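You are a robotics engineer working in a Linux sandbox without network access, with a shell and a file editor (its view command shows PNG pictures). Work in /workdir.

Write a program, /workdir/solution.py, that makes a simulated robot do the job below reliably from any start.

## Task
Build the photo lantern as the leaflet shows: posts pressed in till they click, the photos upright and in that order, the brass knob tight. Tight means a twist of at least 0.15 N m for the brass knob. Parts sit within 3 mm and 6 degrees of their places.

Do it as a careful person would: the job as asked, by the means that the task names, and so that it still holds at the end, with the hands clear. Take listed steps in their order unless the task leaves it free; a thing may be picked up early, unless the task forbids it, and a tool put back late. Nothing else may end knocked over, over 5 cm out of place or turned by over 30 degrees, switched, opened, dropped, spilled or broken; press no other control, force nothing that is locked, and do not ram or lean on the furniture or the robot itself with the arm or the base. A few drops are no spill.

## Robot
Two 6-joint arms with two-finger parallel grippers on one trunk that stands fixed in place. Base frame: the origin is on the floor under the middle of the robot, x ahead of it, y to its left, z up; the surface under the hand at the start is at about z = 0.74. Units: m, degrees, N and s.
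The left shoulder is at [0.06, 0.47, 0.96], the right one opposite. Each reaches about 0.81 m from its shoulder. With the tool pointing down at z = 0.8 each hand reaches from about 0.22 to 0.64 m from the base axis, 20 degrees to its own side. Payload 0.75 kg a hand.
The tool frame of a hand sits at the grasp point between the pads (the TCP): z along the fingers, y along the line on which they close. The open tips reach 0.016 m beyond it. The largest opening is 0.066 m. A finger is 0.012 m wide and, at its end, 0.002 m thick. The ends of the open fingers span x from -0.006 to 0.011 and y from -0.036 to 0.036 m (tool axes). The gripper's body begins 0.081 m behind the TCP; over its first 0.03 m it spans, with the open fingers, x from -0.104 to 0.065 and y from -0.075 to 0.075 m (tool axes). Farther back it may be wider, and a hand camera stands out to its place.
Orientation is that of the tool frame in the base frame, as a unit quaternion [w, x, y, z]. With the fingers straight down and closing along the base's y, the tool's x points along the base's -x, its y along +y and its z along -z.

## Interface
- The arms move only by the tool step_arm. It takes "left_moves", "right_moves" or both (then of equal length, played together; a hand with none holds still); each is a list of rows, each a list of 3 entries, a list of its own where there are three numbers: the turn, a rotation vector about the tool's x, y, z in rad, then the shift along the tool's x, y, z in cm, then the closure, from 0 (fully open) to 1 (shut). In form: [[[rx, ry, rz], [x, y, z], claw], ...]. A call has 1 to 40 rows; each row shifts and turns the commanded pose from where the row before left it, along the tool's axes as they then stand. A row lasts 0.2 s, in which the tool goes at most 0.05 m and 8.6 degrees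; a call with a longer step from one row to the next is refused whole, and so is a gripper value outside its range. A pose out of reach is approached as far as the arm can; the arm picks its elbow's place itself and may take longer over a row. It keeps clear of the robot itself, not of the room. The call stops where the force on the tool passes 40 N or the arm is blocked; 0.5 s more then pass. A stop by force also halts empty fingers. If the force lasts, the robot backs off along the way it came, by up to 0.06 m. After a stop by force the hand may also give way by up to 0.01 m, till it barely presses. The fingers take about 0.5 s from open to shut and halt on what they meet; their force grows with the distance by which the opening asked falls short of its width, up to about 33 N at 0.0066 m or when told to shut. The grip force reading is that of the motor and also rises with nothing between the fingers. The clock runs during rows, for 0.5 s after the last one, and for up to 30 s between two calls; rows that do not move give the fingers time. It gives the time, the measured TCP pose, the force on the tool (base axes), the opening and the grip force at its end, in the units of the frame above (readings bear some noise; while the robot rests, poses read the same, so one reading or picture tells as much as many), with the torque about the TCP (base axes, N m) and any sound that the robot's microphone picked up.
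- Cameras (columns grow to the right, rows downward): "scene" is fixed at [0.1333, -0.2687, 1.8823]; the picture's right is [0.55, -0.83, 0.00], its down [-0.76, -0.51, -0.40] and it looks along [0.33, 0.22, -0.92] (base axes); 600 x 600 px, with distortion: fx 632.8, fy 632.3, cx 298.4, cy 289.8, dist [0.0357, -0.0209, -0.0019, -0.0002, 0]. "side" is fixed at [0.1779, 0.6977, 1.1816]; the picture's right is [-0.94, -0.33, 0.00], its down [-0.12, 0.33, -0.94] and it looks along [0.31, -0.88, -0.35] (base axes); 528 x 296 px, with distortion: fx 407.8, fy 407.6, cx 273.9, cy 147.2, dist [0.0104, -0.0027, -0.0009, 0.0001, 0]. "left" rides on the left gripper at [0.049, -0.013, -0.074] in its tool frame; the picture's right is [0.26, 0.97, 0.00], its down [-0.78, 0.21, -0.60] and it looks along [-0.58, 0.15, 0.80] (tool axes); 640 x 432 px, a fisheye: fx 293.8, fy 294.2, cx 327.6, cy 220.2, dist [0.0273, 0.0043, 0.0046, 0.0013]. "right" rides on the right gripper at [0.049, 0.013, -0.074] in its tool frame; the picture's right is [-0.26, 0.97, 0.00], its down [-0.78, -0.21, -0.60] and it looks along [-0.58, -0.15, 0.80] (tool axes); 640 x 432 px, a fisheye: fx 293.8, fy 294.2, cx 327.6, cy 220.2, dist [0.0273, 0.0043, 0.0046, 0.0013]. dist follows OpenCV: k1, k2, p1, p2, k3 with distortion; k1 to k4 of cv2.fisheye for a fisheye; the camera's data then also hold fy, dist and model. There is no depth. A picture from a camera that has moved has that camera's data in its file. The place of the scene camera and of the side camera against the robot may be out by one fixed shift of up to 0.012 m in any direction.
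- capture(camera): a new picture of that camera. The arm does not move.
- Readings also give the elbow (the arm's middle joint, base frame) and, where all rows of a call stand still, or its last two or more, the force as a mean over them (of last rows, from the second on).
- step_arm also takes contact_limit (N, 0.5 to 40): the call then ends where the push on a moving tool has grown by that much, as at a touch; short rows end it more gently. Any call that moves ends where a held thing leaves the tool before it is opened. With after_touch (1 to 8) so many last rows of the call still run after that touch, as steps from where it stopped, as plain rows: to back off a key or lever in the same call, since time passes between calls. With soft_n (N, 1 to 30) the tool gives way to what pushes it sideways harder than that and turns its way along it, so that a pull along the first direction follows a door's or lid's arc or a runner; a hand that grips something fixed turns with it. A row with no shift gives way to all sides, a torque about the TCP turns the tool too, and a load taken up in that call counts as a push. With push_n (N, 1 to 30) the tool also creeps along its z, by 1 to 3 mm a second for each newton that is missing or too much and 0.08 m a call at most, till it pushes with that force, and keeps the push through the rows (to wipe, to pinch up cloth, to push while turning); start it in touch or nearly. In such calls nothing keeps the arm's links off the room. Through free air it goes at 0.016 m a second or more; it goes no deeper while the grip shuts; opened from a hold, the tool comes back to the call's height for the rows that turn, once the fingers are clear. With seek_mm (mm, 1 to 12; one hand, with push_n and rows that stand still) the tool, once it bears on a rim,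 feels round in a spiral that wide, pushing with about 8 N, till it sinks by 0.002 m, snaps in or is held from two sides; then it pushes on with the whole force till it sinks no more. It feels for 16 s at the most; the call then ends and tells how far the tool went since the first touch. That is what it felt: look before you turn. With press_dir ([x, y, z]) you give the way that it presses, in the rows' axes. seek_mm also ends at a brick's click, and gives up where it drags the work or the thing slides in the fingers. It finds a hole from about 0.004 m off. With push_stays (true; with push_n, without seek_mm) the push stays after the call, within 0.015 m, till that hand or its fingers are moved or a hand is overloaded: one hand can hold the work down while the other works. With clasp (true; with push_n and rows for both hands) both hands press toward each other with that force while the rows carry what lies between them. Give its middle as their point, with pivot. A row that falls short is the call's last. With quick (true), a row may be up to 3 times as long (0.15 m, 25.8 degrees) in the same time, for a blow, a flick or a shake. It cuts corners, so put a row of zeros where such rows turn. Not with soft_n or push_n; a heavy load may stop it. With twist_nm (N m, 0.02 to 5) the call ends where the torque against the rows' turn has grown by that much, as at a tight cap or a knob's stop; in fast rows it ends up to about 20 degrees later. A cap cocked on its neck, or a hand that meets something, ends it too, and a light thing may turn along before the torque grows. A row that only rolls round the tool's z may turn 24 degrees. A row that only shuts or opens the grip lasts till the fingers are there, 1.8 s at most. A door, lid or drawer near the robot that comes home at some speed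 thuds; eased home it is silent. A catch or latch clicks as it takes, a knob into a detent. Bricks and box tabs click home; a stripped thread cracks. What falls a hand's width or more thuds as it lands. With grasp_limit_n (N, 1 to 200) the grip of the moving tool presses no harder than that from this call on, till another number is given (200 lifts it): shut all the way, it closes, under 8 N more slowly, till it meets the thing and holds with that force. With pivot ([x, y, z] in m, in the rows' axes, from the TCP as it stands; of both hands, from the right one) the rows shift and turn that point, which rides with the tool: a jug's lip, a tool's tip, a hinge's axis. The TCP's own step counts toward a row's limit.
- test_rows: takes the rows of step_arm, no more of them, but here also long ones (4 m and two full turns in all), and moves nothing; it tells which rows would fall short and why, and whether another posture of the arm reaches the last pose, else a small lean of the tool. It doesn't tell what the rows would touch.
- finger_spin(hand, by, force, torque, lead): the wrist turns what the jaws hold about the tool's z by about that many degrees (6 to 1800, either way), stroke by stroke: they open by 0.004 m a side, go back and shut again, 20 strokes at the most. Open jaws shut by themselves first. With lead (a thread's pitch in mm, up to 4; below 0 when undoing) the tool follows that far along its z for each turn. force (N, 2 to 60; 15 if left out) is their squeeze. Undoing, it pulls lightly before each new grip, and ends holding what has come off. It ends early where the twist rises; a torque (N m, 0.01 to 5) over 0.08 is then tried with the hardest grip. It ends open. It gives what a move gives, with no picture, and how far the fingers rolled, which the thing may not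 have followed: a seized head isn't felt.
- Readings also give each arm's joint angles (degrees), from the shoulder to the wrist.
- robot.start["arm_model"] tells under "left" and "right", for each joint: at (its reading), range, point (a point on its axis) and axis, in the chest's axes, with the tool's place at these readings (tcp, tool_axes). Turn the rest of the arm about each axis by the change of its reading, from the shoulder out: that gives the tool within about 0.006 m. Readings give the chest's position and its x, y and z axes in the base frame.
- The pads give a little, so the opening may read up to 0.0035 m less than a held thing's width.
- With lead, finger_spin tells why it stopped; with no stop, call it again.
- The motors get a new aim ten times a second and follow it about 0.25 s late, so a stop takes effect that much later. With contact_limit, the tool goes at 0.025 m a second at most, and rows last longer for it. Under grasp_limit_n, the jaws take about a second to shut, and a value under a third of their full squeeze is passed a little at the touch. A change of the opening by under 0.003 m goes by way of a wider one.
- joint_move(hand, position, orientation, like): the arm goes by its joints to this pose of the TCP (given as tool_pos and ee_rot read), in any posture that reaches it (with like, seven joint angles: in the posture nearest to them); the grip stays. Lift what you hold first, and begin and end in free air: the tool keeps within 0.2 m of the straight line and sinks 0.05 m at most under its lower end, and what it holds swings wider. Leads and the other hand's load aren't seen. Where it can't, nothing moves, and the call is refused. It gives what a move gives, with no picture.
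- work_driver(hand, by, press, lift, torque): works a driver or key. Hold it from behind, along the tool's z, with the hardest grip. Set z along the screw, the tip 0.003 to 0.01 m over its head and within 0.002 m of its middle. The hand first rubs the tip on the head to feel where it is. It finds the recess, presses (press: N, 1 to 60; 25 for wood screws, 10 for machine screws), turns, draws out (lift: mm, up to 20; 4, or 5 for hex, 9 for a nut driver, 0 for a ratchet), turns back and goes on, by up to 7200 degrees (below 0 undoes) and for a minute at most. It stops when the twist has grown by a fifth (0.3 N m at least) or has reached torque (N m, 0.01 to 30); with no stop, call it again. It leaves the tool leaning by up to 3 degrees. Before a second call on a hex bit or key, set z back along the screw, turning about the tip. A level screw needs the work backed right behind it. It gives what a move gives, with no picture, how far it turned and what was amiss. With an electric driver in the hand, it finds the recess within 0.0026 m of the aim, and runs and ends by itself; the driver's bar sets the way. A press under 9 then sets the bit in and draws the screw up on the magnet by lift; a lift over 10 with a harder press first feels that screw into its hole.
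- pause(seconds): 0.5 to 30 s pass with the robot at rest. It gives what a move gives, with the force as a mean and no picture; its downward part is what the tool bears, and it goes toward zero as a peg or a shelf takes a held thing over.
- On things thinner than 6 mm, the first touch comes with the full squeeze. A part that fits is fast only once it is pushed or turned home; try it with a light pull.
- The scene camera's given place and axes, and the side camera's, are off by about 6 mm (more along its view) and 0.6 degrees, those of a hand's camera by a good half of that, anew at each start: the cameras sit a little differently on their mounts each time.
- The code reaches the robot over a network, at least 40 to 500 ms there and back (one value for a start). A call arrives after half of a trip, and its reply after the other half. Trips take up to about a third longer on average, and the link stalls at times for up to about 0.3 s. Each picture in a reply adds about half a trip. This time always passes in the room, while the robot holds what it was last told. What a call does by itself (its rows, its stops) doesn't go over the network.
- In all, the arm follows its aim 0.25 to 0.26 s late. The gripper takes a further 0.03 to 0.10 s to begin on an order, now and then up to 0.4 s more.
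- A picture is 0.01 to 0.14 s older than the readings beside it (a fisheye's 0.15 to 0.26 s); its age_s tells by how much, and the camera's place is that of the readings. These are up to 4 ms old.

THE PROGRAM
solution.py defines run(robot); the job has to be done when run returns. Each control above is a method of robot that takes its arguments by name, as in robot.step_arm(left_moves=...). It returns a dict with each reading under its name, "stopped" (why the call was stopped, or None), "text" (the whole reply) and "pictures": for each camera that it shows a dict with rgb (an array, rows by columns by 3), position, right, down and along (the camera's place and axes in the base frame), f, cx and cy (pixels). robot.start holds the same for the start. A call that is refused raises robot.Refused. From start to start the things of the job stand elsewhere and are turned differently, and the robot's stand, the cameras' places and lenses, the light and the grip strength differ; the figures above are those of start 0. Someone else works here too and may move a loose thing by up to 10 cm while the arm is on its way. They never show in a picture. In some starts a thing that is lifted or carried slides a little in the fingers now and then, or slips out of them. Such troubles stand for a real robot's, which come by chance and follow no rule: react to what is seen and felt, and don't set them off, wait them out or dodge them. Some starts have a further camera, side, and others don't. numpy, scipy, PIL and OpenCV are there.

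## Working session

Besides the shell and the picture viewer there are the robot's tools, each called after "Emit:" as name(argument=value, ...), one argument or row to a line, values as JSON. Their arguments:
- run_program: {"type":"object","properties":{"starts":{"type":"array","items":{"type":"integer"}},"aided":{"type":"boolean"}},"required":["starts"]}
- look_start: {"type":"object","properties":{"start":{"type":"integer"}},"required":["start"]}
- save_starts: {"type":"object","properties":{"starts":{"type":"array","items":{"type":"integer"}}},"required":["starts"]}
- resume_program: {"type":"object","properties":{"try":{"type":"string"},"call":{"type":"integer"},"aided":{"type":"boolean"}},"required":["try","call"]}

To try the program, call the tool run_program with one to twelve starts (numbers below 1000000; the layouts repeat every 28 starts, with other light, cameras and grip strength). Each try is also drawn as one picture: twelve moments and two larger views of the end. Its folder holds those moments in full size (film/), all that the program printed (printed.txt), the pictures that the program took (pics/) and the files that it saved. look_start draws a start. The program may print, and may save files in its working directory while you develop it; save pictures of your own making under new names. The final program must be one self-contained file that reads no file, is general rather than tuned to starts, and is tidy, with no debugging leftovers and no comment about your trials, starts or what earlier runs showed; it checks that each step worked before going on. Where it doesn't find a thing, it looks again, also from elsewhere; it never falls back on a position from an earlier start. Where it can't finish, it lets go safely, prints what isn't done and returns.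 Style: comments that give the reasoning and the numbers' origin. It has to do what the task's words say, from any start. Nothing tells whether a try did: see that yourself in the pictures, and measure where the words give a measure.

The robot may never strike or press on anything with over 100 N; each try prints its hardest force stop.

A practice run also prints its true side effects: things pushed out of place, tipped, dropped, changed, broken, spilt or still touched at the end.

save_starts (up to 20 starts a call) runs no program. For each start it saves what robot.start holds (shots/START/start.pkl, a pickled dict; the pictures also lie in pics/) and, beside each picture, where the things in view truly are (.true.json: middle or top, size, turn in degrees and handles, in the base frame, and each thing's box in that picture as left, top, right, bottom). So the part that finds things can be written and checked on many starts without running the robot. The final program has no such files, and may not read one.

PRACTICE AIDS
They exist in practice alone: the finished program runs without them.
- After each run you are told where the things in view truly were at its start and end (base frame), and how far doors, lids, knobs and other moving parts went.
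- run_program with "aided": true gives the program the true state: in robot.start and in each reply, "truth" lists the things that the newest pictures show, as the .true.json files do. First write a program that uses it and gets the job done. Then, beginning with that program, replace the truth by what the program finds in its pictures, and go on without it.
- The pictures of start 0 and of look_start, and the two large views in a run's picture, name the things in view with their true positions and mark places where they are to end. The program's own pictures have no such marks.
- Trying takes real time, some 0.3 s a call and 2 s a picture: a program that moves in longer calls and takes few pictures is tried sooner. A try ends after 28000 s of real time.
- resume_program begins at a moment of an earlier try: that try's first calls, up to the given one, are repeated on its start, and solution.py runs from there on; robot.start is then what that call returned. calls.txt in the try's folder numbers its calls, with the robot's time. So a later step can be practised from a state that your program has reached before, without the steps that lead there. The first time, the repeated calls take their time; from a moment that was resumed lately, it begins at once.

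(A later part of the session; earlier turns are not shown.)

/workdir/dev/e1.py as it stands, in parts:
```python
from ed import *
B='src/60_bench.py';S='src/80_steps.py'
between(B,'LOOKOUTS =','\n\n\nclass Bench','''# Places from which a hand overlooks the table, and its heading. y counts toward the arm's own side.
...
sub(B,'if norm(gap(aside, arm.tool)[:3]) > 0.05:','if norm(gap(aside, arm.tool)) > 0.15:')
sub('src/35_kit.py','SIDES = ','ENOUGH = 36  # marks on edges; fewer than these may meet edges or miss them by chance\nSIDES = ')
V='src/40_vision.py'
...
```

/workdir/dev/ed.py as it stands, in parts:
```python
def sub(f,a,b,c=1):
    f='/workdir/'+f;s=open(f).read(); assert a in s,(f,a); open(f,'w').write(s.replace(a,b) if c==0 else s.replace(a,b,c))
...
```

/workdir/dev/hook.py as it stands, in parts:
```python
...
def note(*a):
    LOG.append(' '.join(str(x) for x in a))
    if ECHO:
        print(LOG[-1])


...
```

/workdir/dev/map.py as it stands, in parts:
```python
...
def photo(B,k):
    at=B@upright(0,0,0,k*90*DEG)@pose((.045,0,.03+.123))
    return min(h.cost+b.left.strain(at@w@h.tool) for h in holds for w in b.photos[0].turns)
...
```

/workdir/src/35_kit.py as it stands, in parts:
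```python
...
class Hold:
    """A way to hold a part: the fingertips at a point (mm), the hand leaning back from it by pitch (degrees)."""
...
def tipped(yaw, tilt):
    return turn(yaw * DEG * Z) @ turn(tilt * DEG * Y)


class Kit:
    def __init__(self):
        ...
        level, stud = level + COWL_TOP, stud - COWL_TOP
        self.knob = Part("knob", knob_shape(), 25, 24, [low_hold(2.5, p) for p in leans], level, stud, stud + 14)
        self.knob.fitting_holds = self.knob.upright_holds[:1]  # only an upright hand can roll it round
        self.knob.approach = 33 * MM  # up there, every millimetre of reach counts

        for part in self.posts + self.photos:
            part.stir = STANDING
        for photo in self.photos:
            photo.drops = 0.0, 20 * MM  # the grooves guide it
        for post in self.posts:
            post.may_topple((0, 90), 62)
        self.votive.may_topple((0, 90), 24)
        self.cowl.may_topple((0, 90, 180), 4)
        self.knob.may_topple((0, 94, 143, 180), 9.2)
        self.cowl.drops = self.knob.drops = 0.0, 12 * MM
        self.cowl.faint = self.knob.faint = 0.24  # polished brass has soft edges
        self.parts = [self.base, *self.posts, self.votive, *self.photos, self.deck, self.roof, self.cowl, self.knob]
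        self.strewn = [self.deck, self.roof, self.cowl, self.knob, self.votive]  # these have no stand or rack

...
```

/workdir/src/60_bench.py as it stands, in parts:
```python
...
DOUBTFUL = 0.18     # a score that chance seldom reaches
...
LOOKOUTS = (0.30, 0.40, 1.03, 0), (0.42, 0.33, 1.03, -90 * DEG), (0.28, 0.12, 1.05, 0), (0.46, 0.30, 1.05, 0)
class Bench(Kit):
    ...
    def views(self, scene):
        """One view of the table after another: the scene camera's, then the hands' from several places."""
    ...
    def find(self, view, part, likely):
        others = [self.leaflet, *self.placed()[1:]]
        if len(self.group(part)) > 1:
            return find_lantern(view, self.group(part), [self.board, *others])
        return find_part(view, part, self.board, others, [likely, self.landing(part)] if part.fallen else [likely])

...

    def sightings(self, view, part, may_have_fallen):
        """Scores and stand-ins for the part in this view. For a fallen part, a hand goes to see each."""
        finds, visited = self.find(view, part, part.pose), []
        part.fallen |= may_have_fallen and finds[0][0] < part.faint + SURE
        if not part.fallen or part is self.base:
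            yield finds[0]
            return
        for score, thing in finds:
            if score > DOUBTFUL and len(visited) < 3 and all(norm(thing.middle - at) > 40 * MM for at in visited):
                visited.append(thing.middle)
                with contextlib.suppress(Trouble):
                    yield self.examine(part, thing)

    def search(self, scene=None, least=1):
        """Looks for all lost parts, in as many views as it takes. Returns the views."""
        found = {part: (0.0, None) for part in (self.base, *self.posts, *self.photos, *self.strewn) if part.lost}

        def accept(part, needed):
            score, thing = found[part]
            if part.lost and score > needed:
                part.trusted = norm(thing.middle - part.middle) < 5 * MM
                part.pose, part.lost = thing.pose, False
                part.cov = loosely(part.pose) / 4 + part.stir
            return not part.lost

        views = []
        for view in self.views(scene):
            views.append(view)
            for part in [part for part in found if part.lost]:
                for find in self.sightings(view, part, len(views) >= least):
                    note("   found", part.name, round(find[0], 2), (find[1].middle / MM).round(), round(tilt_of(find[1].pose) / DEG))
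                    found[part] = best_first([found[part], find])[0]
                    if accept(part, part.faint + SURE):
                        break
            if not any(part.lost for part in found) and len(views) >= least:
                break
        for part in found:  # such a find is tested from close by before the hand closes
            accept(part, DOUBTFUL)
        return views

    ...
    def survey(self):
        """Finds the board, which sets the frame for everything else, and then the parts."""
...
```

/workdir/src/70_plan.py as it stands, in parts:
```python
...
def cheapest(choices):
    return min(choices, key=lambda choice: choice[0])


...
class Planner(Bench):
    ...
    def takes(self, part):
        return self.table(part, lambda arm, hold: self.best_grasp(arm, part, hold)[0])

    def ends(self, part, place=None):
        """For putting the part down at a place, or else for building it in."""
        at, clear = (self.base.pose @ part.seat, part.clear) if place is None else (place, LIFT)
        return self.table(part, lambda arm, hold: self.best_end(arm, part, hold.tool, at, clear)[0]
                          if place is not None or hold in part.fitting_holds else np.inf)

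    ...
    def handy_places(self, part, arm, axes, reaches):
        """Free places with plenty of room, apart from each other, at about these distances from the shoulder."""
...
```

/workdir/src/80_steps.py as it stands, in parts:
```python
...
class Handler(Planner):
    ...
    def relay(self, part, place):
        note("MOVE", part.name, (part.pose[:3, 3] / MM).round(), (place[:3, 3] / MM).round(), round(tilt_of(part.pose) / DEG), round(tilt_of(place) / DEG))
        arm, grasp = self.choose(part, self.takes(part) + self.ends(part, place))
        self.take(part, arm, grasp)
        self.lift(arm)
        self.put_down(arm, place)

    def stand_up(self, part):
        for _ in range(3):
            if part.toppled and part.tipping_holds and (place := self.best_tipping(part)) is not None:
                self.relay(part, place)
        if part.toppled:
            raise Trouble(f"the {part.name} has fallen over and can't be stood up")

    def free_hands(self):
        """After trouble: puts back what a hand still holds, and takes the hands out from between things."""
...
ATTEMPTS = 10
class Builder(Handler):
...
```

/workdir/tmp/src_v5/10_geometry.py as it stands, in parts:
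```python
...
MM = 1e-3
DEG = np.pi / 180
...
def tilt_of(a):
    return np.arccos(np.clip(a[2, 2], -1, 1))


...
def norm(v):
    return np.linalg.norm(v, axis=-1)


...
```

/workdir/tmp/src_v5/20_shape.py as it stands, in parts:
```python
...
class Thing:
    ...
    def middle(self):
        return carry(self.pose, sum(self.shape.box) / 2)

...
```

```bash
cd /workdir; cat src/80_steps.py
```

```text
# ---------------------------------------------------------------------------
# Handling parts
# ---------------------------------------------------------------------------

FEEL = 6.5  # N; above what the joints' friction shows in the force reading while the hand sinks slowly
# Where to aim when a part doesn't go in: at the seen place first, then round it by about the error of sight.
AIMS = [np.zeros(3)] * 3 + [MM * point for radius in (0.8, 1.4) for point in ring(radius, 0, sides=5)]


class Handler(Planner):
    def reach_for(self, part, arm, grasp, width):
        """Brings the open fingers round the part, looking at it on the way."""
        def look():
            self.look(arm, part.carrier or part)
            if self.base.lost or (part is self.base and before != [other.lost for other in self.parts]):
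                raise Trouble("something has been moved")

        self.park(self.other(arm))
        before = [other.lost for other in self.parts]
        self.travel(arm, part.pose @ grasp @ pose(-part.approach * Z), width)
        look()
        arm.settle(part.pose @ grasp @ pose(-part.approach * Z), TIP, 2 * MM, 5 * MM, 2 * DEG, 4)
        arm.glide(shifted(part.pose @ grasp, 3 * MM * Z), contact_limit=TOUCH)
        look()
        arm.settle(part.pose @ grasp, TIP, 0.8 * MM, 1 * MM)

    @staticmethod
    def close_on(part, arm):
        arm.set_width(0)
        note("   width", arm.width)
        if not arm.grips(part):
            part.carrier, part.own = None, part.pose
            part.lost = part.fallen = True
            raise Trouble(f"the fingers didn't close on the {part.name}")

    def take(self, part, arm, grasp):
        note("TAKE", part.name, arm and (arm.side, round(180 - tilt_of(grasp) / DEG)), self.robot.n)
        self.reach_for(part, arm, grasp, opening(part))
        self.close_on(part, arm)
        arm.load, arm.grip, arm.clicked = part, inverse(arm.tool) @ part.pose, False
        part.cov = spread(1, 1.5)  # closing fingers shift it a little
        if norm(self.off_seat(part)[:2]) > 20 * MM and (part in self.strewn or not part.fallen):
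            part.source = part.pose

    def lift(self, arm):
        """Draws the held part straight out of its hole, slot or seat."""
        part = arm.load
        out = part.pose[:3, 2] if tilt_of(part.pose) < 5 * DEG else Z
        arm.glide(shifted(arm.tool, self.lift_for(part) * out), 5 * MM)
        self.look(arm)

    @staticmethod
    def sink(arm, place, to, push):
        """Lowers the held part to a height over a place. Returns whether it got there with less than that push (N).

        The force reads about 2 N on the way down, and 2 to 4 N more for each millimetre that the hand stays behind.
        """
        asked = height = arm.load.pose[2, 3] - place[2, 3]
        while height > to and not (arm.clicked and arm.load.name == "post"):
            asked = min(asked, height) - np.clip(height - max(to, 0) - 4 * MM, 3 * MM, 15 * MM)
            reply = arm.glide(shifted(place, asked * Z) @ inverse(arm.grip), GENTLE, free=False)
            height = arm.load.pose[2, 3] - place[2, 3]
            state("sink %.1f" % (asked / MM), arm, place, reply)
            behind = (height - asked) / MM
            if np.clip(arm.force[2], behind, 5 * behind) > push:
                return False
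        return True

    def inspect(self, arm, wanted, in_doubt=False):
        """A look at the held part. A hand sees its photo only edge-on, so then the other hand looks too."""
        self.look(arm, wanted)
        if in_doubt or arm.load in self.photos:
            with contextlib.suppress(Trouble):
                self.close_up(arm.load, [self.other(arm)], 0.26)

    def skim(self, arm, tool):
        """Carries the held part toward that pose as far as it can stay low: a short fall does little harm."""
        level = gap(tool, arm.tool) * (1, 1, 0, 0, 0, 0)
        start = shifted(arm.tool, (45 * MM - self.height(arm.load)) * Z)
        for far in np.arange(norm(level) - 0.1, 0.05, -0.015):
            near = nudged(start, level * far / norm(level))
            if arm.strain(near) < MARGINAL and self.room(arm, near, arm.width, q=arm.solve(near)[0]) >= ROOM:
                return self.travel(arm, near)

    def bring(self, arm, goal, entry, clear):
        """Carries the held part over its goal (a stand-in) and feels it in. Returns how far it may drop."""
        part = arm.load
        cost, way, drop = self.best_end(arm, part, inverse(arm.grip), goal.pose, clear)
        note("BRING", part.name, round(cost, 2), drop)
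        if cost == np.inf:
            raise Trouble(f"the {part.name} can't be brought there as it is held")
        goal.own = goal.own @ way

        def over(height, aside=0):
            """The tool's pose for that height, and the part's foot in the tool's frame."""
            return shifted(goal.pose, height * Z + aside) @ inverse(arm.grip), carry(arm.grip, part.shape.box[0][2] * Z)

        if part in self.strewn and goal.carrier:
            self.skim(arm, over(clear)[0])
        self.travel(arm, over(clear)[0])
        self.inspect(arm, goal.carrier)
        if arm.strain(over(entry)[0]) == np.inf:
            raise Trouble(f"the {part.name} has turned in the fingers")
        arm.settle(*over(clear), 2 * MM, 5 * MM, 2 * DEG, 6)
        for misses, aside in enumerate(AIMS):
            arm.glide(over(max(entry + 4 * MM, drop), aside)[0], 5 * MM)
            if not entry:
                return drop
            self.inspect(arm, goal.carrier, misses > 1)
            ok = arm.settle(*over(entry + 2 * MM, aside), 0.5 * MM, 1 * MM, 0.6 * DEG)
            state("settled %s" % ok, arm, goal.pose)
            if part is self.knob:  # its thread carries it till it is turned
                return drop
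            if self.sink(arm, shifted(goal.pose, aside), max(entry - 5 * MM, 0.4 * entry), FEEL):
                return drop
        self.base.lost = True  # a wide part hides the lantern
        raise Trouble(f"the {part.name} doesn't go in")

    @staticmethod
    def release(part, arm):
        arm.load = None
        arm.relax()
        arm.set_width(part.width + LOOSE)
        arm.glide(arm.tool @ pose(-part.approach * Z))

    def put_down(self, arm, place):
        """On the board or table, or back into the rack or a stand."""
        part = arm.load
        slotted = part not in self.strewn and tilt_of(place) < 10 * DEG
        goal = part.at(place)
        drop = self.bring(arm, goal, TENON * MM * slotted, LIFT) * (not slotted)
        self.sink(arm, goal.pose, drop or -8 * MM, FEEL)
        if part.pose[2, 3] > place[2, 3] + drop + 7 * MM:
            raise Trouble(f"something is under the {part.name}")
        arm.load, part.pose = None, pose((*part.pose[:2, 3], place[2, 3]), goal.pose[:3, :3])
        part.cov = loosely(place) / 4 + part.stir
        self.release(part, arm)
        self.look(arm, part)

    def put_aside(self, part, path):
        """Moves the part to a handier place, off the base's path. Returns whether there is one."""
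        place = self.best_place(part, path)
        if place is not None:
            self.relay(part, place)
        return place is not None

    def relay(self, part, place):
        note("MOVE", part.name, (part.pose[:3, 3] / MM).round(), (place[:3, 3] / MM).round(), round(tilt_of(part.pose) / DEG), round(tilt_of(place) / DEG))
        arm, grasp = self.choose(part, self.takes(part) + self.ends(part, place))
        self.take(part, arm, grasp)
        self.lift(arm)
        self.put_down(arm, place)

    def stand_up(self, part):
        for _ in range(3):
            if part.toppled and part.tipping_holds and (place := self.best_tipping(part)) is not None:
                self.relay(part, place)
        if part.toppled:
            raise Trouble(f"the {part.name} has fallen over and can't be stood up")

    def free_hands(self):
        """After trouble: puts back what a hand still holds, and takes the hands out from between things."""
        for arm in self.arms:
            arm.call("pause", seconds=0.5)
            part = arm.load
            if part and part is not self.base:
                if arm.grips(part):
                    self.lift(arm)
                    self.put_down(arm, part.source)
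                    continue
                # It has slipped out. Till it is found, the hands keep clear of the place below.
                arm.load, part.lost, part.fallen = None, True, True
                part.pose = laid(part.shape, part.pose, self.board) if part in self.strewn else part.source
            if arm.claw == 1:
                arm.load = None
                arm.set_width(arm.width + LOOSE)
            if self.room(arm, arm.tool, arm.width, q=arm.q) < ROOM:
                arm.glide(arm.tool @ pose(-45 * MM * Z))
        self.level_base()

    def level_base(self):
        if not self.base.lost:
            self.base.pose = upright(*self.base.pose[:2, 3], BOARD_Z, yaw_of(self.base.pose))
            self.base.cov = loosely(self.base.pose) / 16


# ---------------------------------------------------------------------------
# The leaflet's steps
# ---------------------------------------------------------------------------

ROLL = 140 * DEG   # the wrist rolls this far either way in a stroke on the knob
PITCH = 1 * MM     # of the stud's thread
TIGHT = 0.205      # N m as read: the 0.15 asked for, the wrist's friction of 0.03, and the reading's noise
AMPLE = 0.25       # N m as read; a weak grip slips at about this
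ATTEMPTS = 10


class Builder(Handler):
    def place_base(self):
        """Slides the base, which is too heavy to carry by one side, to where both hands can work on it."""
        path, blockers = self.plan_slide()
        for part in blockers:
            if not self.put_aside(part, path):
                raise Trouble(f"the {part.name} is in the base's way")
        if norm(gap(path[-1], path[0])) > MM:
            self.slide(path)
        cost, first_side = self.photo_cost(self.base.pose, self.takes_when_due(self.photos))
        if cost == np.inf:
            raise Trouble("the base isn't within reach of both hands")
        # The corners farthest from the arm come first, so that the hand never reaches over a post.
        arm = min(self.arms, key=lambda arm: norm(arm.shoulder - self.posts[0].middle))
        corners = np.array(square(CORNER, BASE_TOP)) * MM
        self.give_seats(corners[np.argsort(-norm(carry(self.base.pose, corners) - arm.shoulder))], first_side)
        for part in self.strewn:  # a part close to the base may be out of reach once the lantern has grown
            with self.when_due(part, self.base.pose):
                later, ends = self.takes(part), self.ends(part)
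            if min(routes(later, ends)) > routes(self.takes(part), ends)[1] + 1:
                self.put_aside(part, [self.base.pose])

    def slide(self, path):
        arm, grasp = self.sliding_grasp(path)
        self.take(self.base, arm, grasp)
        arm.glide(path[len(path) // 2] @ inverse(arm.grip), 5 * MM, free=False)
        lead, most = np.zeros(6), np.array([20 * MM, 20 * MM, 0, 0, 0, 8 * DEG])
        for _ in range(4):  # the soft arm trails its command under the drag, so the command has to lead
            arm.glide(nudged(path[-1], lead) @ inverse(arm.grip), 5 * MM, rest=1, free=False)
            self.base.cov = loosely(path[-1]) / 2 + STANDING
            self.look(arm)
            miss = gap(path[-1], self.base.pose)
            note("   slid", miss[:3] / MM, miss[3:] / DEG, arm.force)
            if norm(miss[:2]) < 4 * MM and abs(miss[5]) < 2 * DEG:
                break
            lead = np.clip(lead + miss, -most, most)
        arm.load = None
        self.level_base()
        self.release(self.base, arm)
        self.look(arm, self.base)

    def fit(self, part):
        if part.lost:
            raise Trouble(f"the {part.name} is nowhere to be seen")
        if self.seated(part):  # it has fallen into its place
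            return self.build_in(part, self.landing(part))
        self.stand_up(part)
        takes, ends = self.takes(part), self.ends(part)
        for _ in range(3 * (part in self.strewn)):
            if np.argmin(routes(takes, ends)) and self.put_aside(part, [self.base.pose]):
                takes = self.takes(part)
        arm, grasp = self.choose(part, takes + ends)
        note("PART", part.name, round((takes + ends).min(), 2))
        self.take(part, arm, grasp)
        self.lift(arm)
        goal = part.at(part.seat)
        goal.carrier = self.base
        drop = self.bring(arm, goal, part.entry, part.clear)
        if part in self.posts:
            self.press_home(arm, goal)
        elif part is self.knob:
            self.start_thread(arm, goal)
        else:
            self.set_in(arm, goal, drop)

    def seated(self, part):
        """Whether the part is seen in its seat. Its top is what a camera sees best."""
        top = part.shape.box[1][2] * Z
        off = carry(part.pose, top) - carry(self.landing(part), top)
        note("SEATED", off / MM, round(tilt_of(part.pose) / DEG, 1)) if norm(off) < .02 else None
        if part is self.knob:  # nowhere but on the stud could it stay up there
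            return norm(off) < 8 * MM and not part.toppled
        return part not in self.posts and norm(off[:2]) < 4.5 * MM and off[2] < 2.5 * MM and tilt_of(part.pose) < 4 * DEG

    def build_in(self, part, at=None):
        """From now on the part rides on the base: in its seat, or at that pose."""
        for arm in self.arms:
            arm.load = None
        part.carrier, part.lost = self.base, False
        part.own = part.seat if at is None else inverse(self.base.pose) @ at

    def press_home(self, arm, goal):
        post = arm.load
        self.sink(arm, goal.pose, -8 * MM, 25)  # it clicks at about 12 N
        if not arm.clicked:
            raise Trouble("the post didn't click")
        self.build_in(post)
        self.release(post, arm)

    def set_in(self, arm, goal, drop):
        """Lowers the part till it rests, and sees that it is home, before and after letting go."""
        part = arm.load
        for push in (FEEL, 2 * FEEL, 3 * FEEL):
            if self.sink(arm, goal.pose, drop or -8 * MM, push) and not drop:
                self.base.lost = True
                raise Trouble(f"nothing carries the {part.name}")
            arm.relax()
            self.inspect(arm, self.base)
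            if self.off_seat(part)[2] < drop + 2.5 * MM or tilt_of(part.pose) > 4 * DEG:  # askew, it would only jam
                break
        if self.off_seat(part)[2] > drop + 2.5 * MM:
            raise Trouble(f"the {part.name} sticks")
        expected = goal.pose, spread((1, 1, 1 + drop / MM / 2), 1)
        arm.load, (part.pose, part.cov) = None, expected
        self.release(part, arm)
        self.look(arm, part)
        if not self.seated(part):  # from where it shows better
            part.pose, part.cov = expected
            self.close_up(part, [self.other(arm)])
        if not self.seated(part):
            raise Trouble(f"the {part.name} isn't in its seat")
        self.build_in(part)

    # -- The knob. The fingertips are 4 mm off the tool's axis, so the hand circles round the stud as it rolls.

    def rolled(self, arm, grasp, roll, press=0.0):
        """The tool's pose at the knob with the wrist at that roll."""
        at = shifted(self.knob.pose, -press * Z)
        return at @ upright(0, 0, 0, arm.solve(at @ grasp)[0][5] - roll) @ grasp

    def roll_to(self, arm, grasp, end, press=0.0, **options):
        rolls = np.linspace(arm.q[5], end, int(abs(end - arm.q[5]) / (8 * DEG)) + 2)[1:]
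        arm.play([arm.solve(self.rolled(arm, grasp, roll, press))[0] for roll in rolls], free=not press, **options)

    def stroke(self, arm, grasp):
        """Turns the knob clockwise as far as the wrist goes. Returns whether it has come tight."""
        start, snug = arm.q[5], False
        try:
            self.roll_to(arm, grasp, ROLL, 1.5 * MM, twist_nm=0.11)
        except Trouble as stop:
            snug = "torque grew" in str(stop)
            if not snug:
                raise
        height = self.off_seat(self.knob)[2] - PITCH * (arm.q[5] - start) / (2 * np.pi)
        self.knob.own = shifted(self.knob.seat, max(height, 0) * Z)
        note("   #%d stroke" % self.robot.n, round(height / MM, 1), round(arm.q[5] / DEG), snug, arm.torque, arm.force)
        # Once snug, the twist grows by 0.004 N m a degree. The hand turns on till it is ample, or till the
        # fingers have long been slipping. One reading may be chance.
        twists, end = np.zeros(0), min(arm.q[5] + 150 * DEG, ROLL + 20 * DEG)
        while snug and sum(twists > AMPLE) < 3 and arm.q[5] < end:
            self.roll_to(arm, grasp, arm.q[5] + 7.5 * DEG, 0.2 * MM, rest=3)
            twists = np.r_[twists, arm.torque[2]]
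            note("   twist", arm.torque[2])
        return sum(twists > TIGHT) >= 3

    def start_thread(self, arm, goal):
        """Sets the knob on the stud with the wrist wound back, so that the thread has caught when the fingers open."""
        knob, grasp = self.knob, inverse(arm.grip)
        self.roll_to(arm, grasp, -ROLL)
        self.look(arm, self.base)
        place, grasp = upright(*goal.pose[:3, 3], yaw_of(knob.pose)), inverse(arm.grip)
        ok = arm.settle(shifted(place, (knob.entry + 2 * MM) * Z) @ grasp, arm.grip[:3, 3], 0.5 * MM, 1 * MM, 0.6 * DEG, 16)
        state("settled %s" % ok, arm, place)
        self.sink(arm, place, knob.entry / 2, FEEL)
        self.build_in(knob, self.landing(knob))
        self.stroke(arm, grasp)
        self.release(knob, arm)

    def tighten(self):
        knob, grasp, width = self.knob, self.knob.holds[0].tool, self.knob.width + 12 * MM
        arm, _ = self.choose(knob, self.ends(knob))
        self.reach_for(knob, arm, inverse(knob.pose) @ self.rolled(arm, grasp, -ROLL), width)
        for _ in range(12):  # its 6 mm of thread take eight strokes
            self.close_on(knob, arm)
            tight = self.stroke(arm, grasp)
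            if tight:
                arm.set_width(knob.width + LOOSE)  # before the arm relaxes, which would twist it back
                return self.release(knob, arm)
            arm.relax()
            arm.set_width(width)
            self.roll_to(arm, grasp, -ROLL)
            self.look(arm, self.base)
            arm.settle(self.rolled(arm, grasp, -ROLL), TIP, 1 * MM, 1.5 * MM, tries=4)
        raise Trouble("the knob doesn't come tight")

    # -- The whole job

    def give_up(self):
        """Puts down what is held, as near to a support as the hand gets, and takes the hands away."""
        with contextlib.suppress(*self.troubles):
            self.free_hands()
        for arm in self.arms:
            if part := arm.load:
                with contextlib.suppress(*self.troubles):
                    self.sink(arm, laid(part.shape, part.pose, self.board), -8 * MM, FEEL)
                with contextlib.suppress(*self.troubles):
                    self.release(part, arm)

    def build(self):
        """Always works on the first step that isn't done. After trouble it begins anew, with empty hands."""
        steps = [("find the kit", self.survey, None), ("bring the base within reach", self.place_base, None)]
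        steps += [(f"fit the {part.name}", functools.partial(self.fit, part), part) for part in self.parts[1:]]
        steps.append(("tighten the knob", self.tighten, None))
        done, failures, troubled = set(), collections.Counter(), False
        while open_steps := [(name, step) for name, step, part in steps if not (part.carrier if part else step in done)]:
            name, step = open_steps[0]
            if failures[step] == ATTEMPTS:
                self.give_up()
                break
            try:
                if troubled:
                    self.free_hands()
                if done and any(part.lost for part in self.parts):
                    self.search()
                step()
                done.add(step)
                troubled = False
            except self.troubles as trouble:
                note("TROUBLE", self.robot.n, name, trouble, "" if isinstance(trouble, Trouble) else traceback.format_exc())
                print(f"{name}: {trouble}")
                failures[step] += 1
                troubled = True
        for arm in self.arms:
            with contextlib.suppress(*self.troubles):
                self.park(arm)
        print("Not done: " + ", ".join(name for name, _ in open_steps) if open_steps else "The lantern is built.")


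def run(robot):
    Builder(robot).build()
```

```bash
cd /workdir; cat src/70_plan.py; cat build.py
```

```text
# ---------------------------------------------------------------------------
# Planning: which hand holds a part how, where to build, and where to put a part aside
# ---------------------------------------------------------------------------

LOOSE = 8 * MM  # the fingers open this much wider than a part to let go of it
RELAY = 2.5     # the cost of putting a part down and taking it up again


def opening(part):
    return min(OPEN, part.width + 22 * MM)


def cheapest(choices):
    return min(choices, key=lambda choice: choice[0])


def routes(takes, ends):
    """What a part's way costs: direct, with a change of hold, and from one hand to the other by way of the board.

    takes and ends are the costs at its two ends, by arm and hold.
    """
    return (takes + ends).min(), (takes.min(1) + ends.min(1)).min() + RELAY, takes.min() + ends.min() + 2.5 * RELAY


def facing(arm, part, at, grasp):
    """The part's ways round at that pose; first those in which the hand leans toward its shoulder."""
    toward = (arm.shoulder - at[:3, 3]) * (1, 1, 0)
    return part.turns[np.argsort(-(at @ part.turns @ grasp)[:, :3, 0] @ toward)]


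class Planner(Bench):
    def effort(self, arm, part, tool, lift, width, limit=np.inf):
        """How awkward it is to have the hand at a part, also so much higher, and to come and go along the fingers."""
        poses, strain = (shifted(tool, lift * Z), tool, tool @ pose(-part.approach * Z)), 0.0
        for at in poses:
            strain = max(strain, arm.strain(at))
            if strain >= limit:
                return np.inf
        *fingers, palm = arm.hand(tool, width)
        ground = min(*map(self.height, fingers), self.height(palm) - 5 * MM)
        room = min(self.room(arm, at, width, (part,), 15 * MM) for at in poses)
        if ground < -1.5 * MM or room <= 0:
            return np.inf
        return strain + 2 * (1 - room / (15 * MM)) ** 2 + MARGINAL * (ground < 0.5 * MM or room < 2 * MM)

    def best_grasp(self, arm, part, hold):
        """The cost of taking the part so from its best side, and the grasp: the tool's pose against the part."""
        best, lift = (np.inf, None), self.lift_for(part)
        for grasp in facing(arm, part, part.pose, hold.tool) @ hold.tool:
            best = cheapest([best, (self.effort(arm, part, part.pose @ grasp, lift, opening(part), best[0]), grasp)])
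        return best[0] + hold.cost, best[1]

    def best_end(self, arm, part, grasp, place, clear):
        """The cost, the way round and the drop that are best for bringing the part to a place in this grasp."""
        best = np.inf, None, None
        for drop, way in itertools.product(part.drops, facing(arm, part, place, grasp)):
            cost = self.effort(arm, part, shifted(place @ way @ grasp, drop * Z), clear - drop, part.width + LOOSE, best[0])
            best = cheapest([best, (cost + drop / (10 * MM), way, drop)])
        return best

    def off_seat(self, part):
        """Where the part is against its seat, in the base's axes."""
        return (inverse(self.base.pose) @ part.pose)[:3, 3] - part.seat[:3, 3]

    def lift_for(self, part):
        """How far the part has to rise before it can go sideways."""
        off = self.off_seat(part)
        return max(LIFT, part.clear - off[2]) if norm(off[:2]) < 20 * MM else LIFT

    # -- Tables of costs, by arm and hold

    def table(self, part, cost):
        return np.array([[cost(arm, hold) for hold in part.holds] for arm in self.arms])

    def takes(self, part):
        return self.table(part, lambda arm, hold: self.best_grasp(arm, part, hold)[0])

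    def ends(self, part, place=None):
        """For putting the part down at a place, or else for building it in."""
        at, clear = (self.base.pose @ part.seat, part.clear) if place is None else (place, LIFT)
        return self.table(part, lambda arm, hold: self.best_end(arm, part, hold.tool, at, clear)[0]
                          if place is not None or hold in part.fitting_holds else np.inf)

    def rough(self, part, at, holds, sides=1):
        """A quick estimate that counts only the reach, from the first of so many sides that can be reached."""
        def cost(arm, hold):
            ways = facing(arm, part, at, hold.tool)[::len(part.turns) // sides] if hold in holds else []
            return next(filter(np.isfinite, (arm.strain(at @ way @ hold.tool) for way in ways)), np.inf)

        return self.table(part, cost)

    def rough_ends(self, part, seat):
        return self.rough(part, shifted(seat, (part.clear + 20 * MM) * Z), part.fitting_holds)

    def choose(self, part, costs):
        """The arm and grasp for the cheapest entry."""
        if costs.min() == np.inf:
            raise Trouble(f"no hand can bring the {part.name} there")
        i, j = np.unravel_index(costs.argmin(), costs.shape)
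        return self.arms[i], self.best_grasp(self.arms[i], part, part.holds[j])[1]

    @contextlib.contextmanager
    def when_due(self, part, spot=np.eye(4)):
        """Imagines the bench at this part's turn, with the lantern at that spot (or out of the way)."""
        kept = [other.own for other in self.parts]
        for earlier in self.parts[:self.parts.index(part)]:
            earlier.pose = spot @ earlier.seat
        try:
            yield
        finally:
            for other, own in zip(self.parts, kept):
                other.own = own

    def free_places(self, part, path, axes=np.eye(3)):
        """Where the part could lie, clear of the base along its path, and the room round it there.

        These are on the board, or in line with it near its ends, where parts of the kit may lie anyway.
        """
        others = [self.board, self.leaflet, *(other for other in self.parts if other is not part)]
        others += [self.base.at(at) for at in path]
        half = abs(part.shape.skin @ axes[:2].T).max() + 8 * MM
        for x, y in itertools.product(np.arange(-0.15, 0.151, 0.025), np.arange(-0.5, 0.501, 0.025)):
            if abs(x) + half < BOARD_HALF[0] * MM and abs(abs(y) - BOARD_HALF[1] * MM) > half:
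                at = laid(part.shape, self.board.pose @ pose((x, y, 0), axes), self.board)
                room = min(part.at(at).distance(other, 80 * MM) for other in others)
                if room > 15 * MM:
                    yield at, room

    def handy_places(self, part, arm, axes, reaches):
        """Free places with plenty of room, apart from each other, at about these distances from the shoulder."""
        places, chosen = list(self.free_places(part, [], axes)), []
        for reach in reaches:
            costs = [(abs(norm((at[:3, 3] - arm.shoulder)[:2]) - reach) + 0.3 * norm(gap(at, part.pose)[:2])
                      + 2 * norm(beyond_board(self.board, at[:3, 3])) - 2 * room, at)
                     for at, room in places if all(norm(gap(at, other)[:2]) > 60 * MM for other in chosen)]
            chosen += [cheapest(costs)[1]] if costs else []
        return chosen

    def best_tipping(self, part):
        """Where to put a toppled part next: upright, or else on its side in a way from which it can be stood up."""
        takes, best = self.takes(part), (np.inf, None)
        for i, arm in enumerate(self.arms):
            def ends_at(at):
                return np.array([self.best_end(arm, part, hold.tool, at, LIFT)[0] for hold in part.holds])

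            if takes[i].min() < best[0]:
                stands = self.handy_places(part, arm, np.eye(3), (0.35, 0.35, 0.45, 0.3, 0.5)) if part in self.strewn else [part.source]
                ends = [ends_at(at) for at in stands]
                best = cheapest([best, *(((takes[i] + end).min(), at) for end, at in zip(ends, stands))])
                for yaw in range(0, 360, 45):
                    if stands and takes[i].min() + 2 * RELAY < best[0]:
                        # The cowl would roll on its side. From a tilt of under 79 degrees it tips upright by itself.
                        for at in self.handy_places(part, arm, tipped(yaw, 70 if part is self.cowl else 90), (0.33, 0.5)):
                            there = ends_at(at)
                            onward = 0 if part is self.cowl else (there + ends).min()
                            best = cheapest([best, ((takes[i] + there).min() + onward + RELAY, at)])
        note("   tipping cost", round(best[0], 1))
        return best[1]

    def best_place(self, part, path):
        """The free place from which the part is best built in, with the lantern at the path's end."""
        takes = self.takes(part)
        with self.when_due(part, path[-1]):
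            ends = self.ends(part)
        guesses = []
        for at, room in self.free_places(part, path):
            there = self.rough(part, shifted(at, part.approach * Z), part.holds, 4)
            extra = 2 * norm(gap(at, part.pose)[:2]) - min(room / (40 * MM), 1)
            guesses.append(((takes + there).min() + min(routes(there, ends)[:2]) + extra, extra, at))
        best, tried = (np.inf, None), [part.pose]
        for guess, cost, at in sorted(guesses, key=lambda guess: guess[0]):
            if guess + 0.7 < best[0] and min(norm(at[:2, 3] - other[:2, 3]) for other in tried) > 30 * MM:
                tried.append(at)
                cost += (takes + self.ends(part, at)).min()
                if cost < best[0]:
                    with self.when_due(part, path[-1]):
                        part.pose = at
                        best = cheapest([best, (cost + min(routes(self.takes(part), ends)[:2]), at)])
        note("   place cost", round(best[0], 1), len(tried))
        return best[1]

    # -- Where to build. Both hands reach over the lantern only in a small patch in front of the robot.

    def takes_when_due(self, parts):
        takes = {}
        for part in parts:
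            with self.when_due(part):
                takes[part] = self.takes(part)
        return takes

    def photo_cost(self, spot, takes):
        """The cost of putting in all photos with the base there, and the best side for the first."""
        ends = [self.rough_ends(self.photos[0], spot @ side) for side in SIDES]
        return min((sum((takes[photo] + ends[(first + i) % 4]).min() for i, photo in enumerate(self.photos)), first)
                   for first in range(4))

    def spots(self):
        """Costs and poses of the spots on the board to build at, the best first."""
        post = self.posts[0]
        takes = self.takes_when_due([post, *self.photos, *self.strewn])
        note("TAKES", {p.name[:3]: round(float(t.min()), 1) for p, t in takes.items() if t.min() > 2})

        @functools.cache
        def other_cost(x, y):
            middle = upright(x, y, BOARD_Z)
            corners = carry(middle, np.array(square(CORNER, BASE_TOP)) * MM)
            cost = max((takes[post] + self.rough_ends(post, pose(corner))).min() for corner in corners)
            for part in self.strewn:  # one that is out of reach for now mustn't rule out every spot
                cost += min(routes(np.minimum(takes[part], 3 * MARGINAL), self.rough_ends(part, middle @ part.seat)))
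            return cost

        nearest = max(0.32, self.board.pose[0, 3] - (BOARD_HALF[0] - 71) * MM)
        places = itertools.product(nearest + np.arange(4) * 0.012, np.arange(-0.072, 0.073, 0.012), np.arange(-42, 43, 7))
        spots = []
        for spot in (self.base.pose, *(upright(x, y, BOARD_Z, yaw * DEG) for x, y, yaw in places)):
            cost = other_cost(*spot[:2, 3]) + (spot is not self.base.pose)
            if cost < np.inf and norm(beyond_board(self.board, carry(spot, np.array(square(56, 0)) * MM))).max() == 0:
                spots.append((cost + self.photo_cost(spot, takes)[0], spot))
        return sorted(spots, key=lambda spot: spot[0])

    def slide_to(self, spot):
        """The cost, the base's poses and the parts in the way, for the best way to slide the base to the spot."""
        start = np.r_[self.base.pose[:2, 3], BOARD_Z, yaw_of(self.base.pose)]
        change = np.r_[spot[:3, 3], yaw_of(spot)] - start
        change[3] = wrap(change[3], 90 * DEG)
        count = int((norm(change[:2]) + 0.08 * abs(change[3])) / 0.03) + 2
        best = np.inf, None, None
        for (x, y), yaw in itertools.product(((0.5, 0.5), (0, 1), (1, 0)), (0.5, 0, 1)):
            via = start + change * (x, y, 0, yaw)
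            path = [upright(*at) for at in (*np.linspace(start, via, count), *np.linspace(via, start + change, count)[1:])]

            def meets(thing):
                wanted = min(12 * MM, self.base.distance(thing, 15 * MM) - 3 * MM)
                return any(self.base.at(at).distance(thing, wanted) < wanted for at in path)

            if not any(map(meets, (self.board, *self.posts, *self.photos))):
                blockers = [part for part in self.strewn if meets(part)]
                best = cheapest([best, (RELAY * len(blockers) + 0.1 * abs(x - y), path, blockers)])
        return best

    def plan_slide(self):
        """The base's path to the best spot, and the parts that are in its way."""
        best = np.inf, None, None
        for cost, spot in self.spots()[:40]:
            if cost < best[0]:
                more, path, blockers = self.slide_to(spot)
                best = cheapest([best, (cost + more, path, blockers)])
        note("SPOT", round(best[0], 2), best[1] and ((best[1][-1][:2, 3] / MM).round(), round(wrap(yaw_of(best[1][-1]) / DEG, 90)), [p.name for p in best[2]]))
        if best[0] == np.inf:
            raise Trouble("the base can't be brought within reach of both hands")
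        return best[1:]

    def sliding_grasp(self, path):
        """The arm and grasp that are best to slide the base along the path."""
        best = np.inf, None, None
        for arm, hold, way in itertools.product(self.arms, self.base.holds, self.base.turns):
            cost, grasp = hold.cost, way @ hold.tool
            for at in (path[-1], *path[:-1:2]):
                if cost < best[0]:
                    cost = max(cost, hold.cost + self.effort(arm, self.base, at @ grasp, 0, opening(self.base)))
            best = cheapest([best, (cost, arm, grasp)])
        if best[0] == np.inf:
            raise Trouble("no hand can slide the base")
        return best[1:]
import glob,sys,re
s=''.join(open(f).read() for f in sorted(glob.glob('/workdir/src/*.py')))
mode=sys.argv[1] if len(sys.argv)>1 else 'final'
if mode!='final':
    s+='\n\nAIDED = %s\n'%(mode=='aided')+open('/workdir/dev/hook.py').read()+''.join(open(f).read() for f in sys.argv[2:])
else:
    s=re.sub(r'(?m)^ *(note|note_fit|state)\(.*\n','',s)
    s=s.replace('ok = arm.settle','arm.settle').replace('reply = arm.glide','arm.glide')
open('/workdir/solution.py','w').write(s)
print(len(s.split('\n')),'lines')
```

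```bash
cd /workdir; cat dev/ed.py; cp -r src tmp/src_v6; cd dev; python3 - <<'E'
from ed import *
sub('35_kit','''            photo.drops = 0.0, 20 * MM  # the grooves guide it
''','''            photo.drops = 0.0, 20 * MM  # the grooves guide it
            photo.tilts = 0, 90
''')
sub('60_bench','''    def sightings(self, view, part, may_have_fallen):
        """Scores and stand-ins for the part in this view. For a fallen part, a hand goes to see each."""
        finds, visited = self.find(view, part, part.pose), []
''','''    def sightings(self, view, part, may_have_fallen, visited):
        """Scores and stand-ins for the part in this view. For a fallen part, a hand goes to see each new place."""
        finds = self.find(view, part, part.pose)
''')
sub('60_bench','''        for score, thing in finds:
            if score > DOUBTFUL and len(visited) < 3 and all(norm(thing.middle - at) > 40 * MM for at in visited):
''','''        most = len(visited) + 3
        for score, thing in finds:
            if score > DOUBTFUL and len(visited) < most and all(norm(thing.middle - at) > 40 * MM for at in visited):
''')
sub('60_bench','''        views = []
        for view in self.views(scene):''','''        views, visited = [], collections.defaultdict(list)
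        for view in self.views(scene):''')
sub('60_bench','len(views) >= least):\n                    note','len(views) >= least, visited[part]):\n                    note')
sub('80_steps','''            if failures[step] == ATTEMPTS:''','''            if failures[step] >= ATTEMPTS:''')
sub('80_steps','''                    self.search()
                step()''','''                    failures[step] += len(self.search()) > 2 * len(LOOKOUTS)  # a search to the end counts as an attempt
                step()''')
E
cd ..; cat dev/hook.py | head -80; cat dev/dryall.sh
```

```text
def sub(f,a,b,c=1):
    f='/workdir/'+f;s=open(f).read(); assert a in s,(f,a); open(f,'w').write(s.replace(a,b) if c==0 else s.replace(a,b,c))
def between(f,a,b,new):
    f='/workdir/'+f;s=open(f).read(); i=s.index(a); j=s.index(b,i) if b else len(s); open(f,'w').write(s[:i]+new+s[j:])


# ===== DEV HOOK =====
import pickle, time, traceback, os
np.set_printoptions(precision=2, suppress=True, linewidth=200)
cv2.setNumThreads(1)
LOOKS, CALLS = [], []


class Spy:
    def __init__(s, r):
        s.r, s.start, s.Refused, s.t, s.truth = r, r.start, r.Refused, 0, {}
        s.n = 0

    def __getattr__(s, name):
        def f(**k):
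            o = getattr(s.r, name)(**k)
            s.n += 1
            s.t = o.get('t', s.t)
            s.truth = o.get('truth', s.truth)
            CALLS.append((s.n, name, k, {a: b for a, b in o.items() if a != 'pictures'},
                          {c: {a: b for a, b in p.items() if a != 'rgb'} for c, p in o['pictures'].items()}))
            return o
        return f


def snapshot(b):
    keep = lambda o: {k: (b.parts.index(v) if isinstance(v, Part) else v) for k, v in vars(o).items()
                      if isinstance(v, (np.ndarray, np.bool_, float, int, bool, str, Part, type(None)))}
    return pickle.loads(pickle.dumps(dict(things=[keep(t) for t in [*b.parts, b.board, b.leaflet]], arms=[keep(a) for a in b.arms])))


def restore(b, s):
    for o, d in zip([*b.parts, b.board, b.leaflet, *b.arms], s['things'] + s['arms']):
        vars(o).update({"lost": False, **d})
    for a in b.arms:
        a.load = None if a.load is None else b.parts[a.load]
    for p in b.parts:
        p.carrier = b.parts[p.carrier] if isinstance(p.carrier, int) else None


LOG = []


def note(*a):
    LOG.append(' '.join(str(x) for x in a))
    if ECHO:
        print(LOG[-1])


ECHO = False


FITS = []


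def note_fit(fit, part=None):
    FITS.append(('%s=%.2f/%d' % (part.name[:3].upper(), fit.share(), sum(fit.shown.values()))) if part else '%.2f ' % fit.share() +
                ' '.join('%s:%.2f/%d' % (t.name[:3], fit.share(t), fit.shown[t]) for t in fit.shown if fit.shown[t] > 25 and fit.share(t) < .4))


def state(tag, arm, seat, reply=None):
    low = pose(arm.load.shape.box[0][2] * Z)
    g = both(seat[:3, :3].T) @ gap(arm.load.pose @ low, seat @ low)
    note('   #%d' % arm.robot.n, tag, (g[:3] / MM).round(1), (g[3:] / DEG).round(1), arm.force,
         [l for l in reply["text"].split("\n") if not l.startswith(("left", "right", "chest", "t:"))] or '' if reply else "")


_look = Bench.look


def look(self, arm, *a, **k):
    holder = arm if arm.load else self.other(arm)
    before = snapshot(self); t0 = time.process_time(); tool = arm.tool; grip = holder.grip
    n = self.robot.n + 1
    FITS.clear()
    try:
        return _look(self, arm, *a, **k)
    finally:
        LOOKS.append((n, arm.side, before, snapshot(self)))
cd /workdir/dev; export OMP_NUM_THREADS=1
A=""; B=""; i=0; for s in "$@"; do if [ $((i%2)) = 0 ]; then A="$A $s"; else B="$B $s"; fi; i=$((i+1)); done
python3 dry.py $A > ../tmp/d0.txt 2>&1 & python3 dry.py $B > ../tmp/d1.txt 2>&1; wait
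cat ../tmp/d0.txt ../tmp/d1.txt | grep -v "^The l\|^Not done\|^fit" | cut -c1-400 | sed 's/  */ /g; s/ 749\.//g'Traceback (most recent call last):
  File "<stdin>", line 2, in <module>
  File "/workdir/dev/ed.py", line 2, in sub
    f='/workdir/'+f;s=open(f).read(); assert a in s,(f,a); open(f,'w').write(s.replace(a,b) if c==0 else s.replace(a,b,c))
                      ~~~~^^^
FileNotFoundError: [Errno 2] No such file or directory: '/workdir/35_kit'
```

```bash
cd /workdir/dev; python3 - <<'E'
from ed import *
K,B,S='src/35_kit.py','src/60_bench.py','src/80_steps.py'
sub(K,'''            photo.drops = 0.0, 20 * MM  # the grooves guide it
''','''            photo.drops = 0.0, 20 * MM  # the grooves guide it
            photo.tilts = 0, 90
''')
sub(B,'''    def sightings(self, view, part, may_have_fallen):
        """Scores and stand-ins for the part in this view. For a fallen part, a hand goes to see each."""
        finds, visited = self.find(view, part, part.pose), []
''','''    def sightings(self, view, part, may_have_fallen, visited):
        """Scores and stand-ins for the part in this view. For a fallen part, a hand goes to see each new place."""
        finds = self.find(view, part, part.pose)
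''')
sub(B,'''        for score, thing in finds:
            if score > DOUBTFUL and len(visited) < 3 and all(norm(thing.middle - at) > 40 * MM for at in visited):
''','''        most = len(visited) + 3
        for score, thing in finds:
            if score > DOUBTFUL and len(visited) < most and all(norm(thing.middle - at) > 40 * MM for at in visited):
''')
sub(B,'''        views = []
        for view in self.views(scene):''','''        views, visited = [], collections.defaultdict(list)
        for view in self.views(scene):''')
sub(B,'len(views) >= least):\n                    note','len(views) >= least, visited[part]):\n                    note')
sub(S,'''            if failures[step] == ATTEMPTS:''','''            if failures[step] >= ATTEMPTS:''')
sub(S,'''                    self.search()
                step()''','''                    failures[step] += len(self.search()) > 2 * len(LOOKOUTS)  # a search to the end counts as an attempt
                step()''')
E
cd ..; sed -n 80,140p dev/hook.py
cat > tmp/exp2.py <<'E'


def _run(robot):
    self = Builder(robot)
    self.survey()
    def tru(part):
        t = [t for t in robot.truth if part.name in t['name'].split()[-1]]
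        t = min(t, key=lambda t: norm(np.array(t['centre']) - part.middle)) if t else None
        note('TRUTH', part.name, t and (t['centre'], t.get('tilt')), part.middle.round(3) * 1000, round(tilt_of(part.pose) / DEG), part.lost)
    def recover(part):
        for attempt in range(7):
            try:
                self.free_hands()
                if robot.t > 600: return
                if any(p.lost for p in self.parts): self.search()
                tru(part)
                if part.lost: return
                self.stand_up(part)
                tru(part)
                return True
            except Trouble as e:
                note('TROUBLE', robot.n, e); tru(part)
    part = self.cowl
    for attempt in range(2):
      try:
        if any(p.lost for p in self.parts): self.search()
        part.upright_holds, keep = [Hold((2, 0, 5.5), 53, 0), Hold((-2, 0, 5), -40, 0)], part.upright_holds
        part.drops = (.02,)
        t = self.takes(part); arm = self.arms[t.min(1).argmin()]
        c, at = cheapest([((t + self.ends(part, at)).min(), at) for yaw in range(0, 360, 45) for at in self.handy_places(part, arm, tipped(yaw, 110), (.33, .5))])
        note('SETUP', c)
        try: self.relay(part, at)
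        finally: part.upright_holds = keep; part.drops = 0., .012
      except Trouble as e:
        note('TROUBLE in set-up', e)
        self.free_hands()
      if part.toppled: break
    part.fallen = True
    recover(part)
E
python3 build.py dev; bash dev/dryall.sh 0 3 5 6 8 13 15 17 21 26
```

```text
        LOOKS.append((n, arm.side, before, snapshot(self)))
        g = gap(arm.tool, tool)
        slid = gap(pose(-TIP) @ holder.grip @ inverse(grip) @ pose(TIP), np.eye(4)) if holder.load else np.zeros(6)
        note('  #%d t%.0f look %s' % (n, self.robot.t, arm.side[0]), (g[:3] / MM).round(1), (g[3:] / DEG).round(1), ' '.join(FITS), '%.1fs' % (time.process_time() - t0),
             *(['SLID' if norm(slid[:3]) > 2.8 * MM or norm(slid[3:]) > 2.5 * DEG else 'seen', (slid[:3] / MM).round(1), (slid[3:] / DEG).round(1)] if holder.load else []))


Bench.look = look


def survey_truth(self):
    th = {}
    posts = []
    for t in self.robot.start['truth']:
        th[t['name'].split()[-1] if 'photo' not in t['name'] else t['name']] = t
    t = th['spring photo']; a = (t['yaw'] + 90) * DEG
    c = np.array(t['centre']) - turn(a * Z) @ [.0225, .15, 0]
    B = self.board.pose = upright(c[0], c[1], BOARD_Z, a)
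    self.leaflet.pose = B @ pose((.304, 0, -.009))
    for p in self.parts:
        p.lost = False; p.cov = spread((1.5, 1.5, .1), (.1, .1, 1))
        if p.name in th:
            t = th[p.name]; p.pose = laid(p.shape, upright(*t['centre'][:2], t['foot_top_z'][0], (t['yaw'] + 90) * DEG), self.board)
    for p, at in zip(self.posts, RACK_PLACES):
        p.pose, p.cov = B @ pose(np.array(at) * MM), spread((.4, .4, .2), 1)
    for p, i in zip(self.photos, (0, 3, 1, 2)):
        p.pose, p.cov = B @ pose(np.array(STAND_PLACES[i]) * MM, turn(-3 * DEG * Y)), spread((.5, 1, .2), (.2, 1, .5))


if AIDED:
    Bench.survey = survey_truth
_run = run


def run(robot):
    t0 = time.time()
    try:
        _run(Spy(robot))
    except Exception:
        note('\n'.join(l[:200] for l in traceback.format_exc().split('\n') if '^^' not in l)); print(traceback.format_exc()[-150:])
    open('log.txt', 'w').write('\n'.join(LOG) + '\n')
    pickle.dump((LOOKS, CALLS, {k: v for k, v in robot.start.items()}), open('rec.pkl', 'wb'))
    print('real %.0f cpu %.0f MB %d' % (time.time() - t0, time.process_time(), __import__('resource').getrusage(0).ru_maxrss / 1024))
2509 lines
0 t 659 cpu 54 TAKES {'whi': 2.7} | SPOT 9.95 (([366., -48.]), -14, []) | PART orange photo 3.45 | PART white photo 3.96 | close up 9.4 ('right', ([247., -14., 983.]), 0) | MOVE knob [ 390. -153.] [ 469. -210.] 0 0
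5 t 689 cpu 59 TAKES {'whi': 2.9} | SPOT 11.44 (([368., -24.]), -7, ['roof']) | MOVE roof [475. -98.] [ 546. -486. 740.] 0 0 | PART white photo 3.9 | MOVE knob [ 321. -142.] [ 322. -186.] 0 0
8 t 685 cpu 48 SPOT 11.63 (([366., -24.]), -14, ['roof']) | MOVE roof [339. -91.] [ 394. -435. 740.] 0 0 | close up 9.5 ('right', ([247., 11., 983.]), 0)
15 t 657 cpu 63 SPOT 6.68 (([320., 36.]), -14, ['knob']) | MOVE knob [312. 60.] [320. 565. 740.] 0 0 | close up 8.6 ('right', ([195., 12., 982.]), 0) | close up 10.1 ('right', ([ 319., -65., 1037.]), 0)
21 t 671 cpu 52 TAKES {'whi': 2.6} | SPOT 13.01 (([359., -24.]), -7, ['roof', 'knob']) | MOVE roof [340. 29.] [570. 416. 740.] 0 0 | MOVE knob [ 426. -100.] [ 484. -183.] 0 0 | PART white photo 3.49
3 t 645 cpu 51 TAKES {'whi': 2.7} | SPOT 11.13 (([366., -24.]), -7, ['knob']) | MOVE knob [313. -81.] [ 320. -185.] 0 0 | PART white photo 3.75
6 t 650 cpu 63 SPOT 7.11 (([320., 24.]), -7, []) | close up 10.1 ('right', ([ 301., -143., 951.]), 0) | MOVE knob [562. 8.] [320. 190.] 0 0
13 t 674 cpu 58 TAKES {'whi': 2.8} | SPOT 8.43 (([366., 72.]), -7, []) | MOVE knob [336. -33.] [544. 390. 740.] 0 0 | MOVE votive [399. -28.] [344. -35.] 0 0 | PART white photo 3.4
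17 t 664 cpu 55 TAKES {'whi': 2.7} | SPOT 13.68 (([366., -24.]), -7, ['knob', 'votive']) | MOVE knob [339. -91.] [ 494. -235.] 0 0 | MOVE votive [ 418. -118.] [ 344. -135.] 0 0 | PART white photo 3.74
26 t 648 cpu 58 SPOT 8.45 (([320., -24.]), -7, []) | close up 10.1 ('right', ([ 301., -192., 951.]), 0) | MOVE knob [ 669. -252. 740.] [ 520. -410. 740.] 0 0
```

```bash
cd /workdir; python3 build.py dev tmp/exp2.py
```

```text
2548 lines
```

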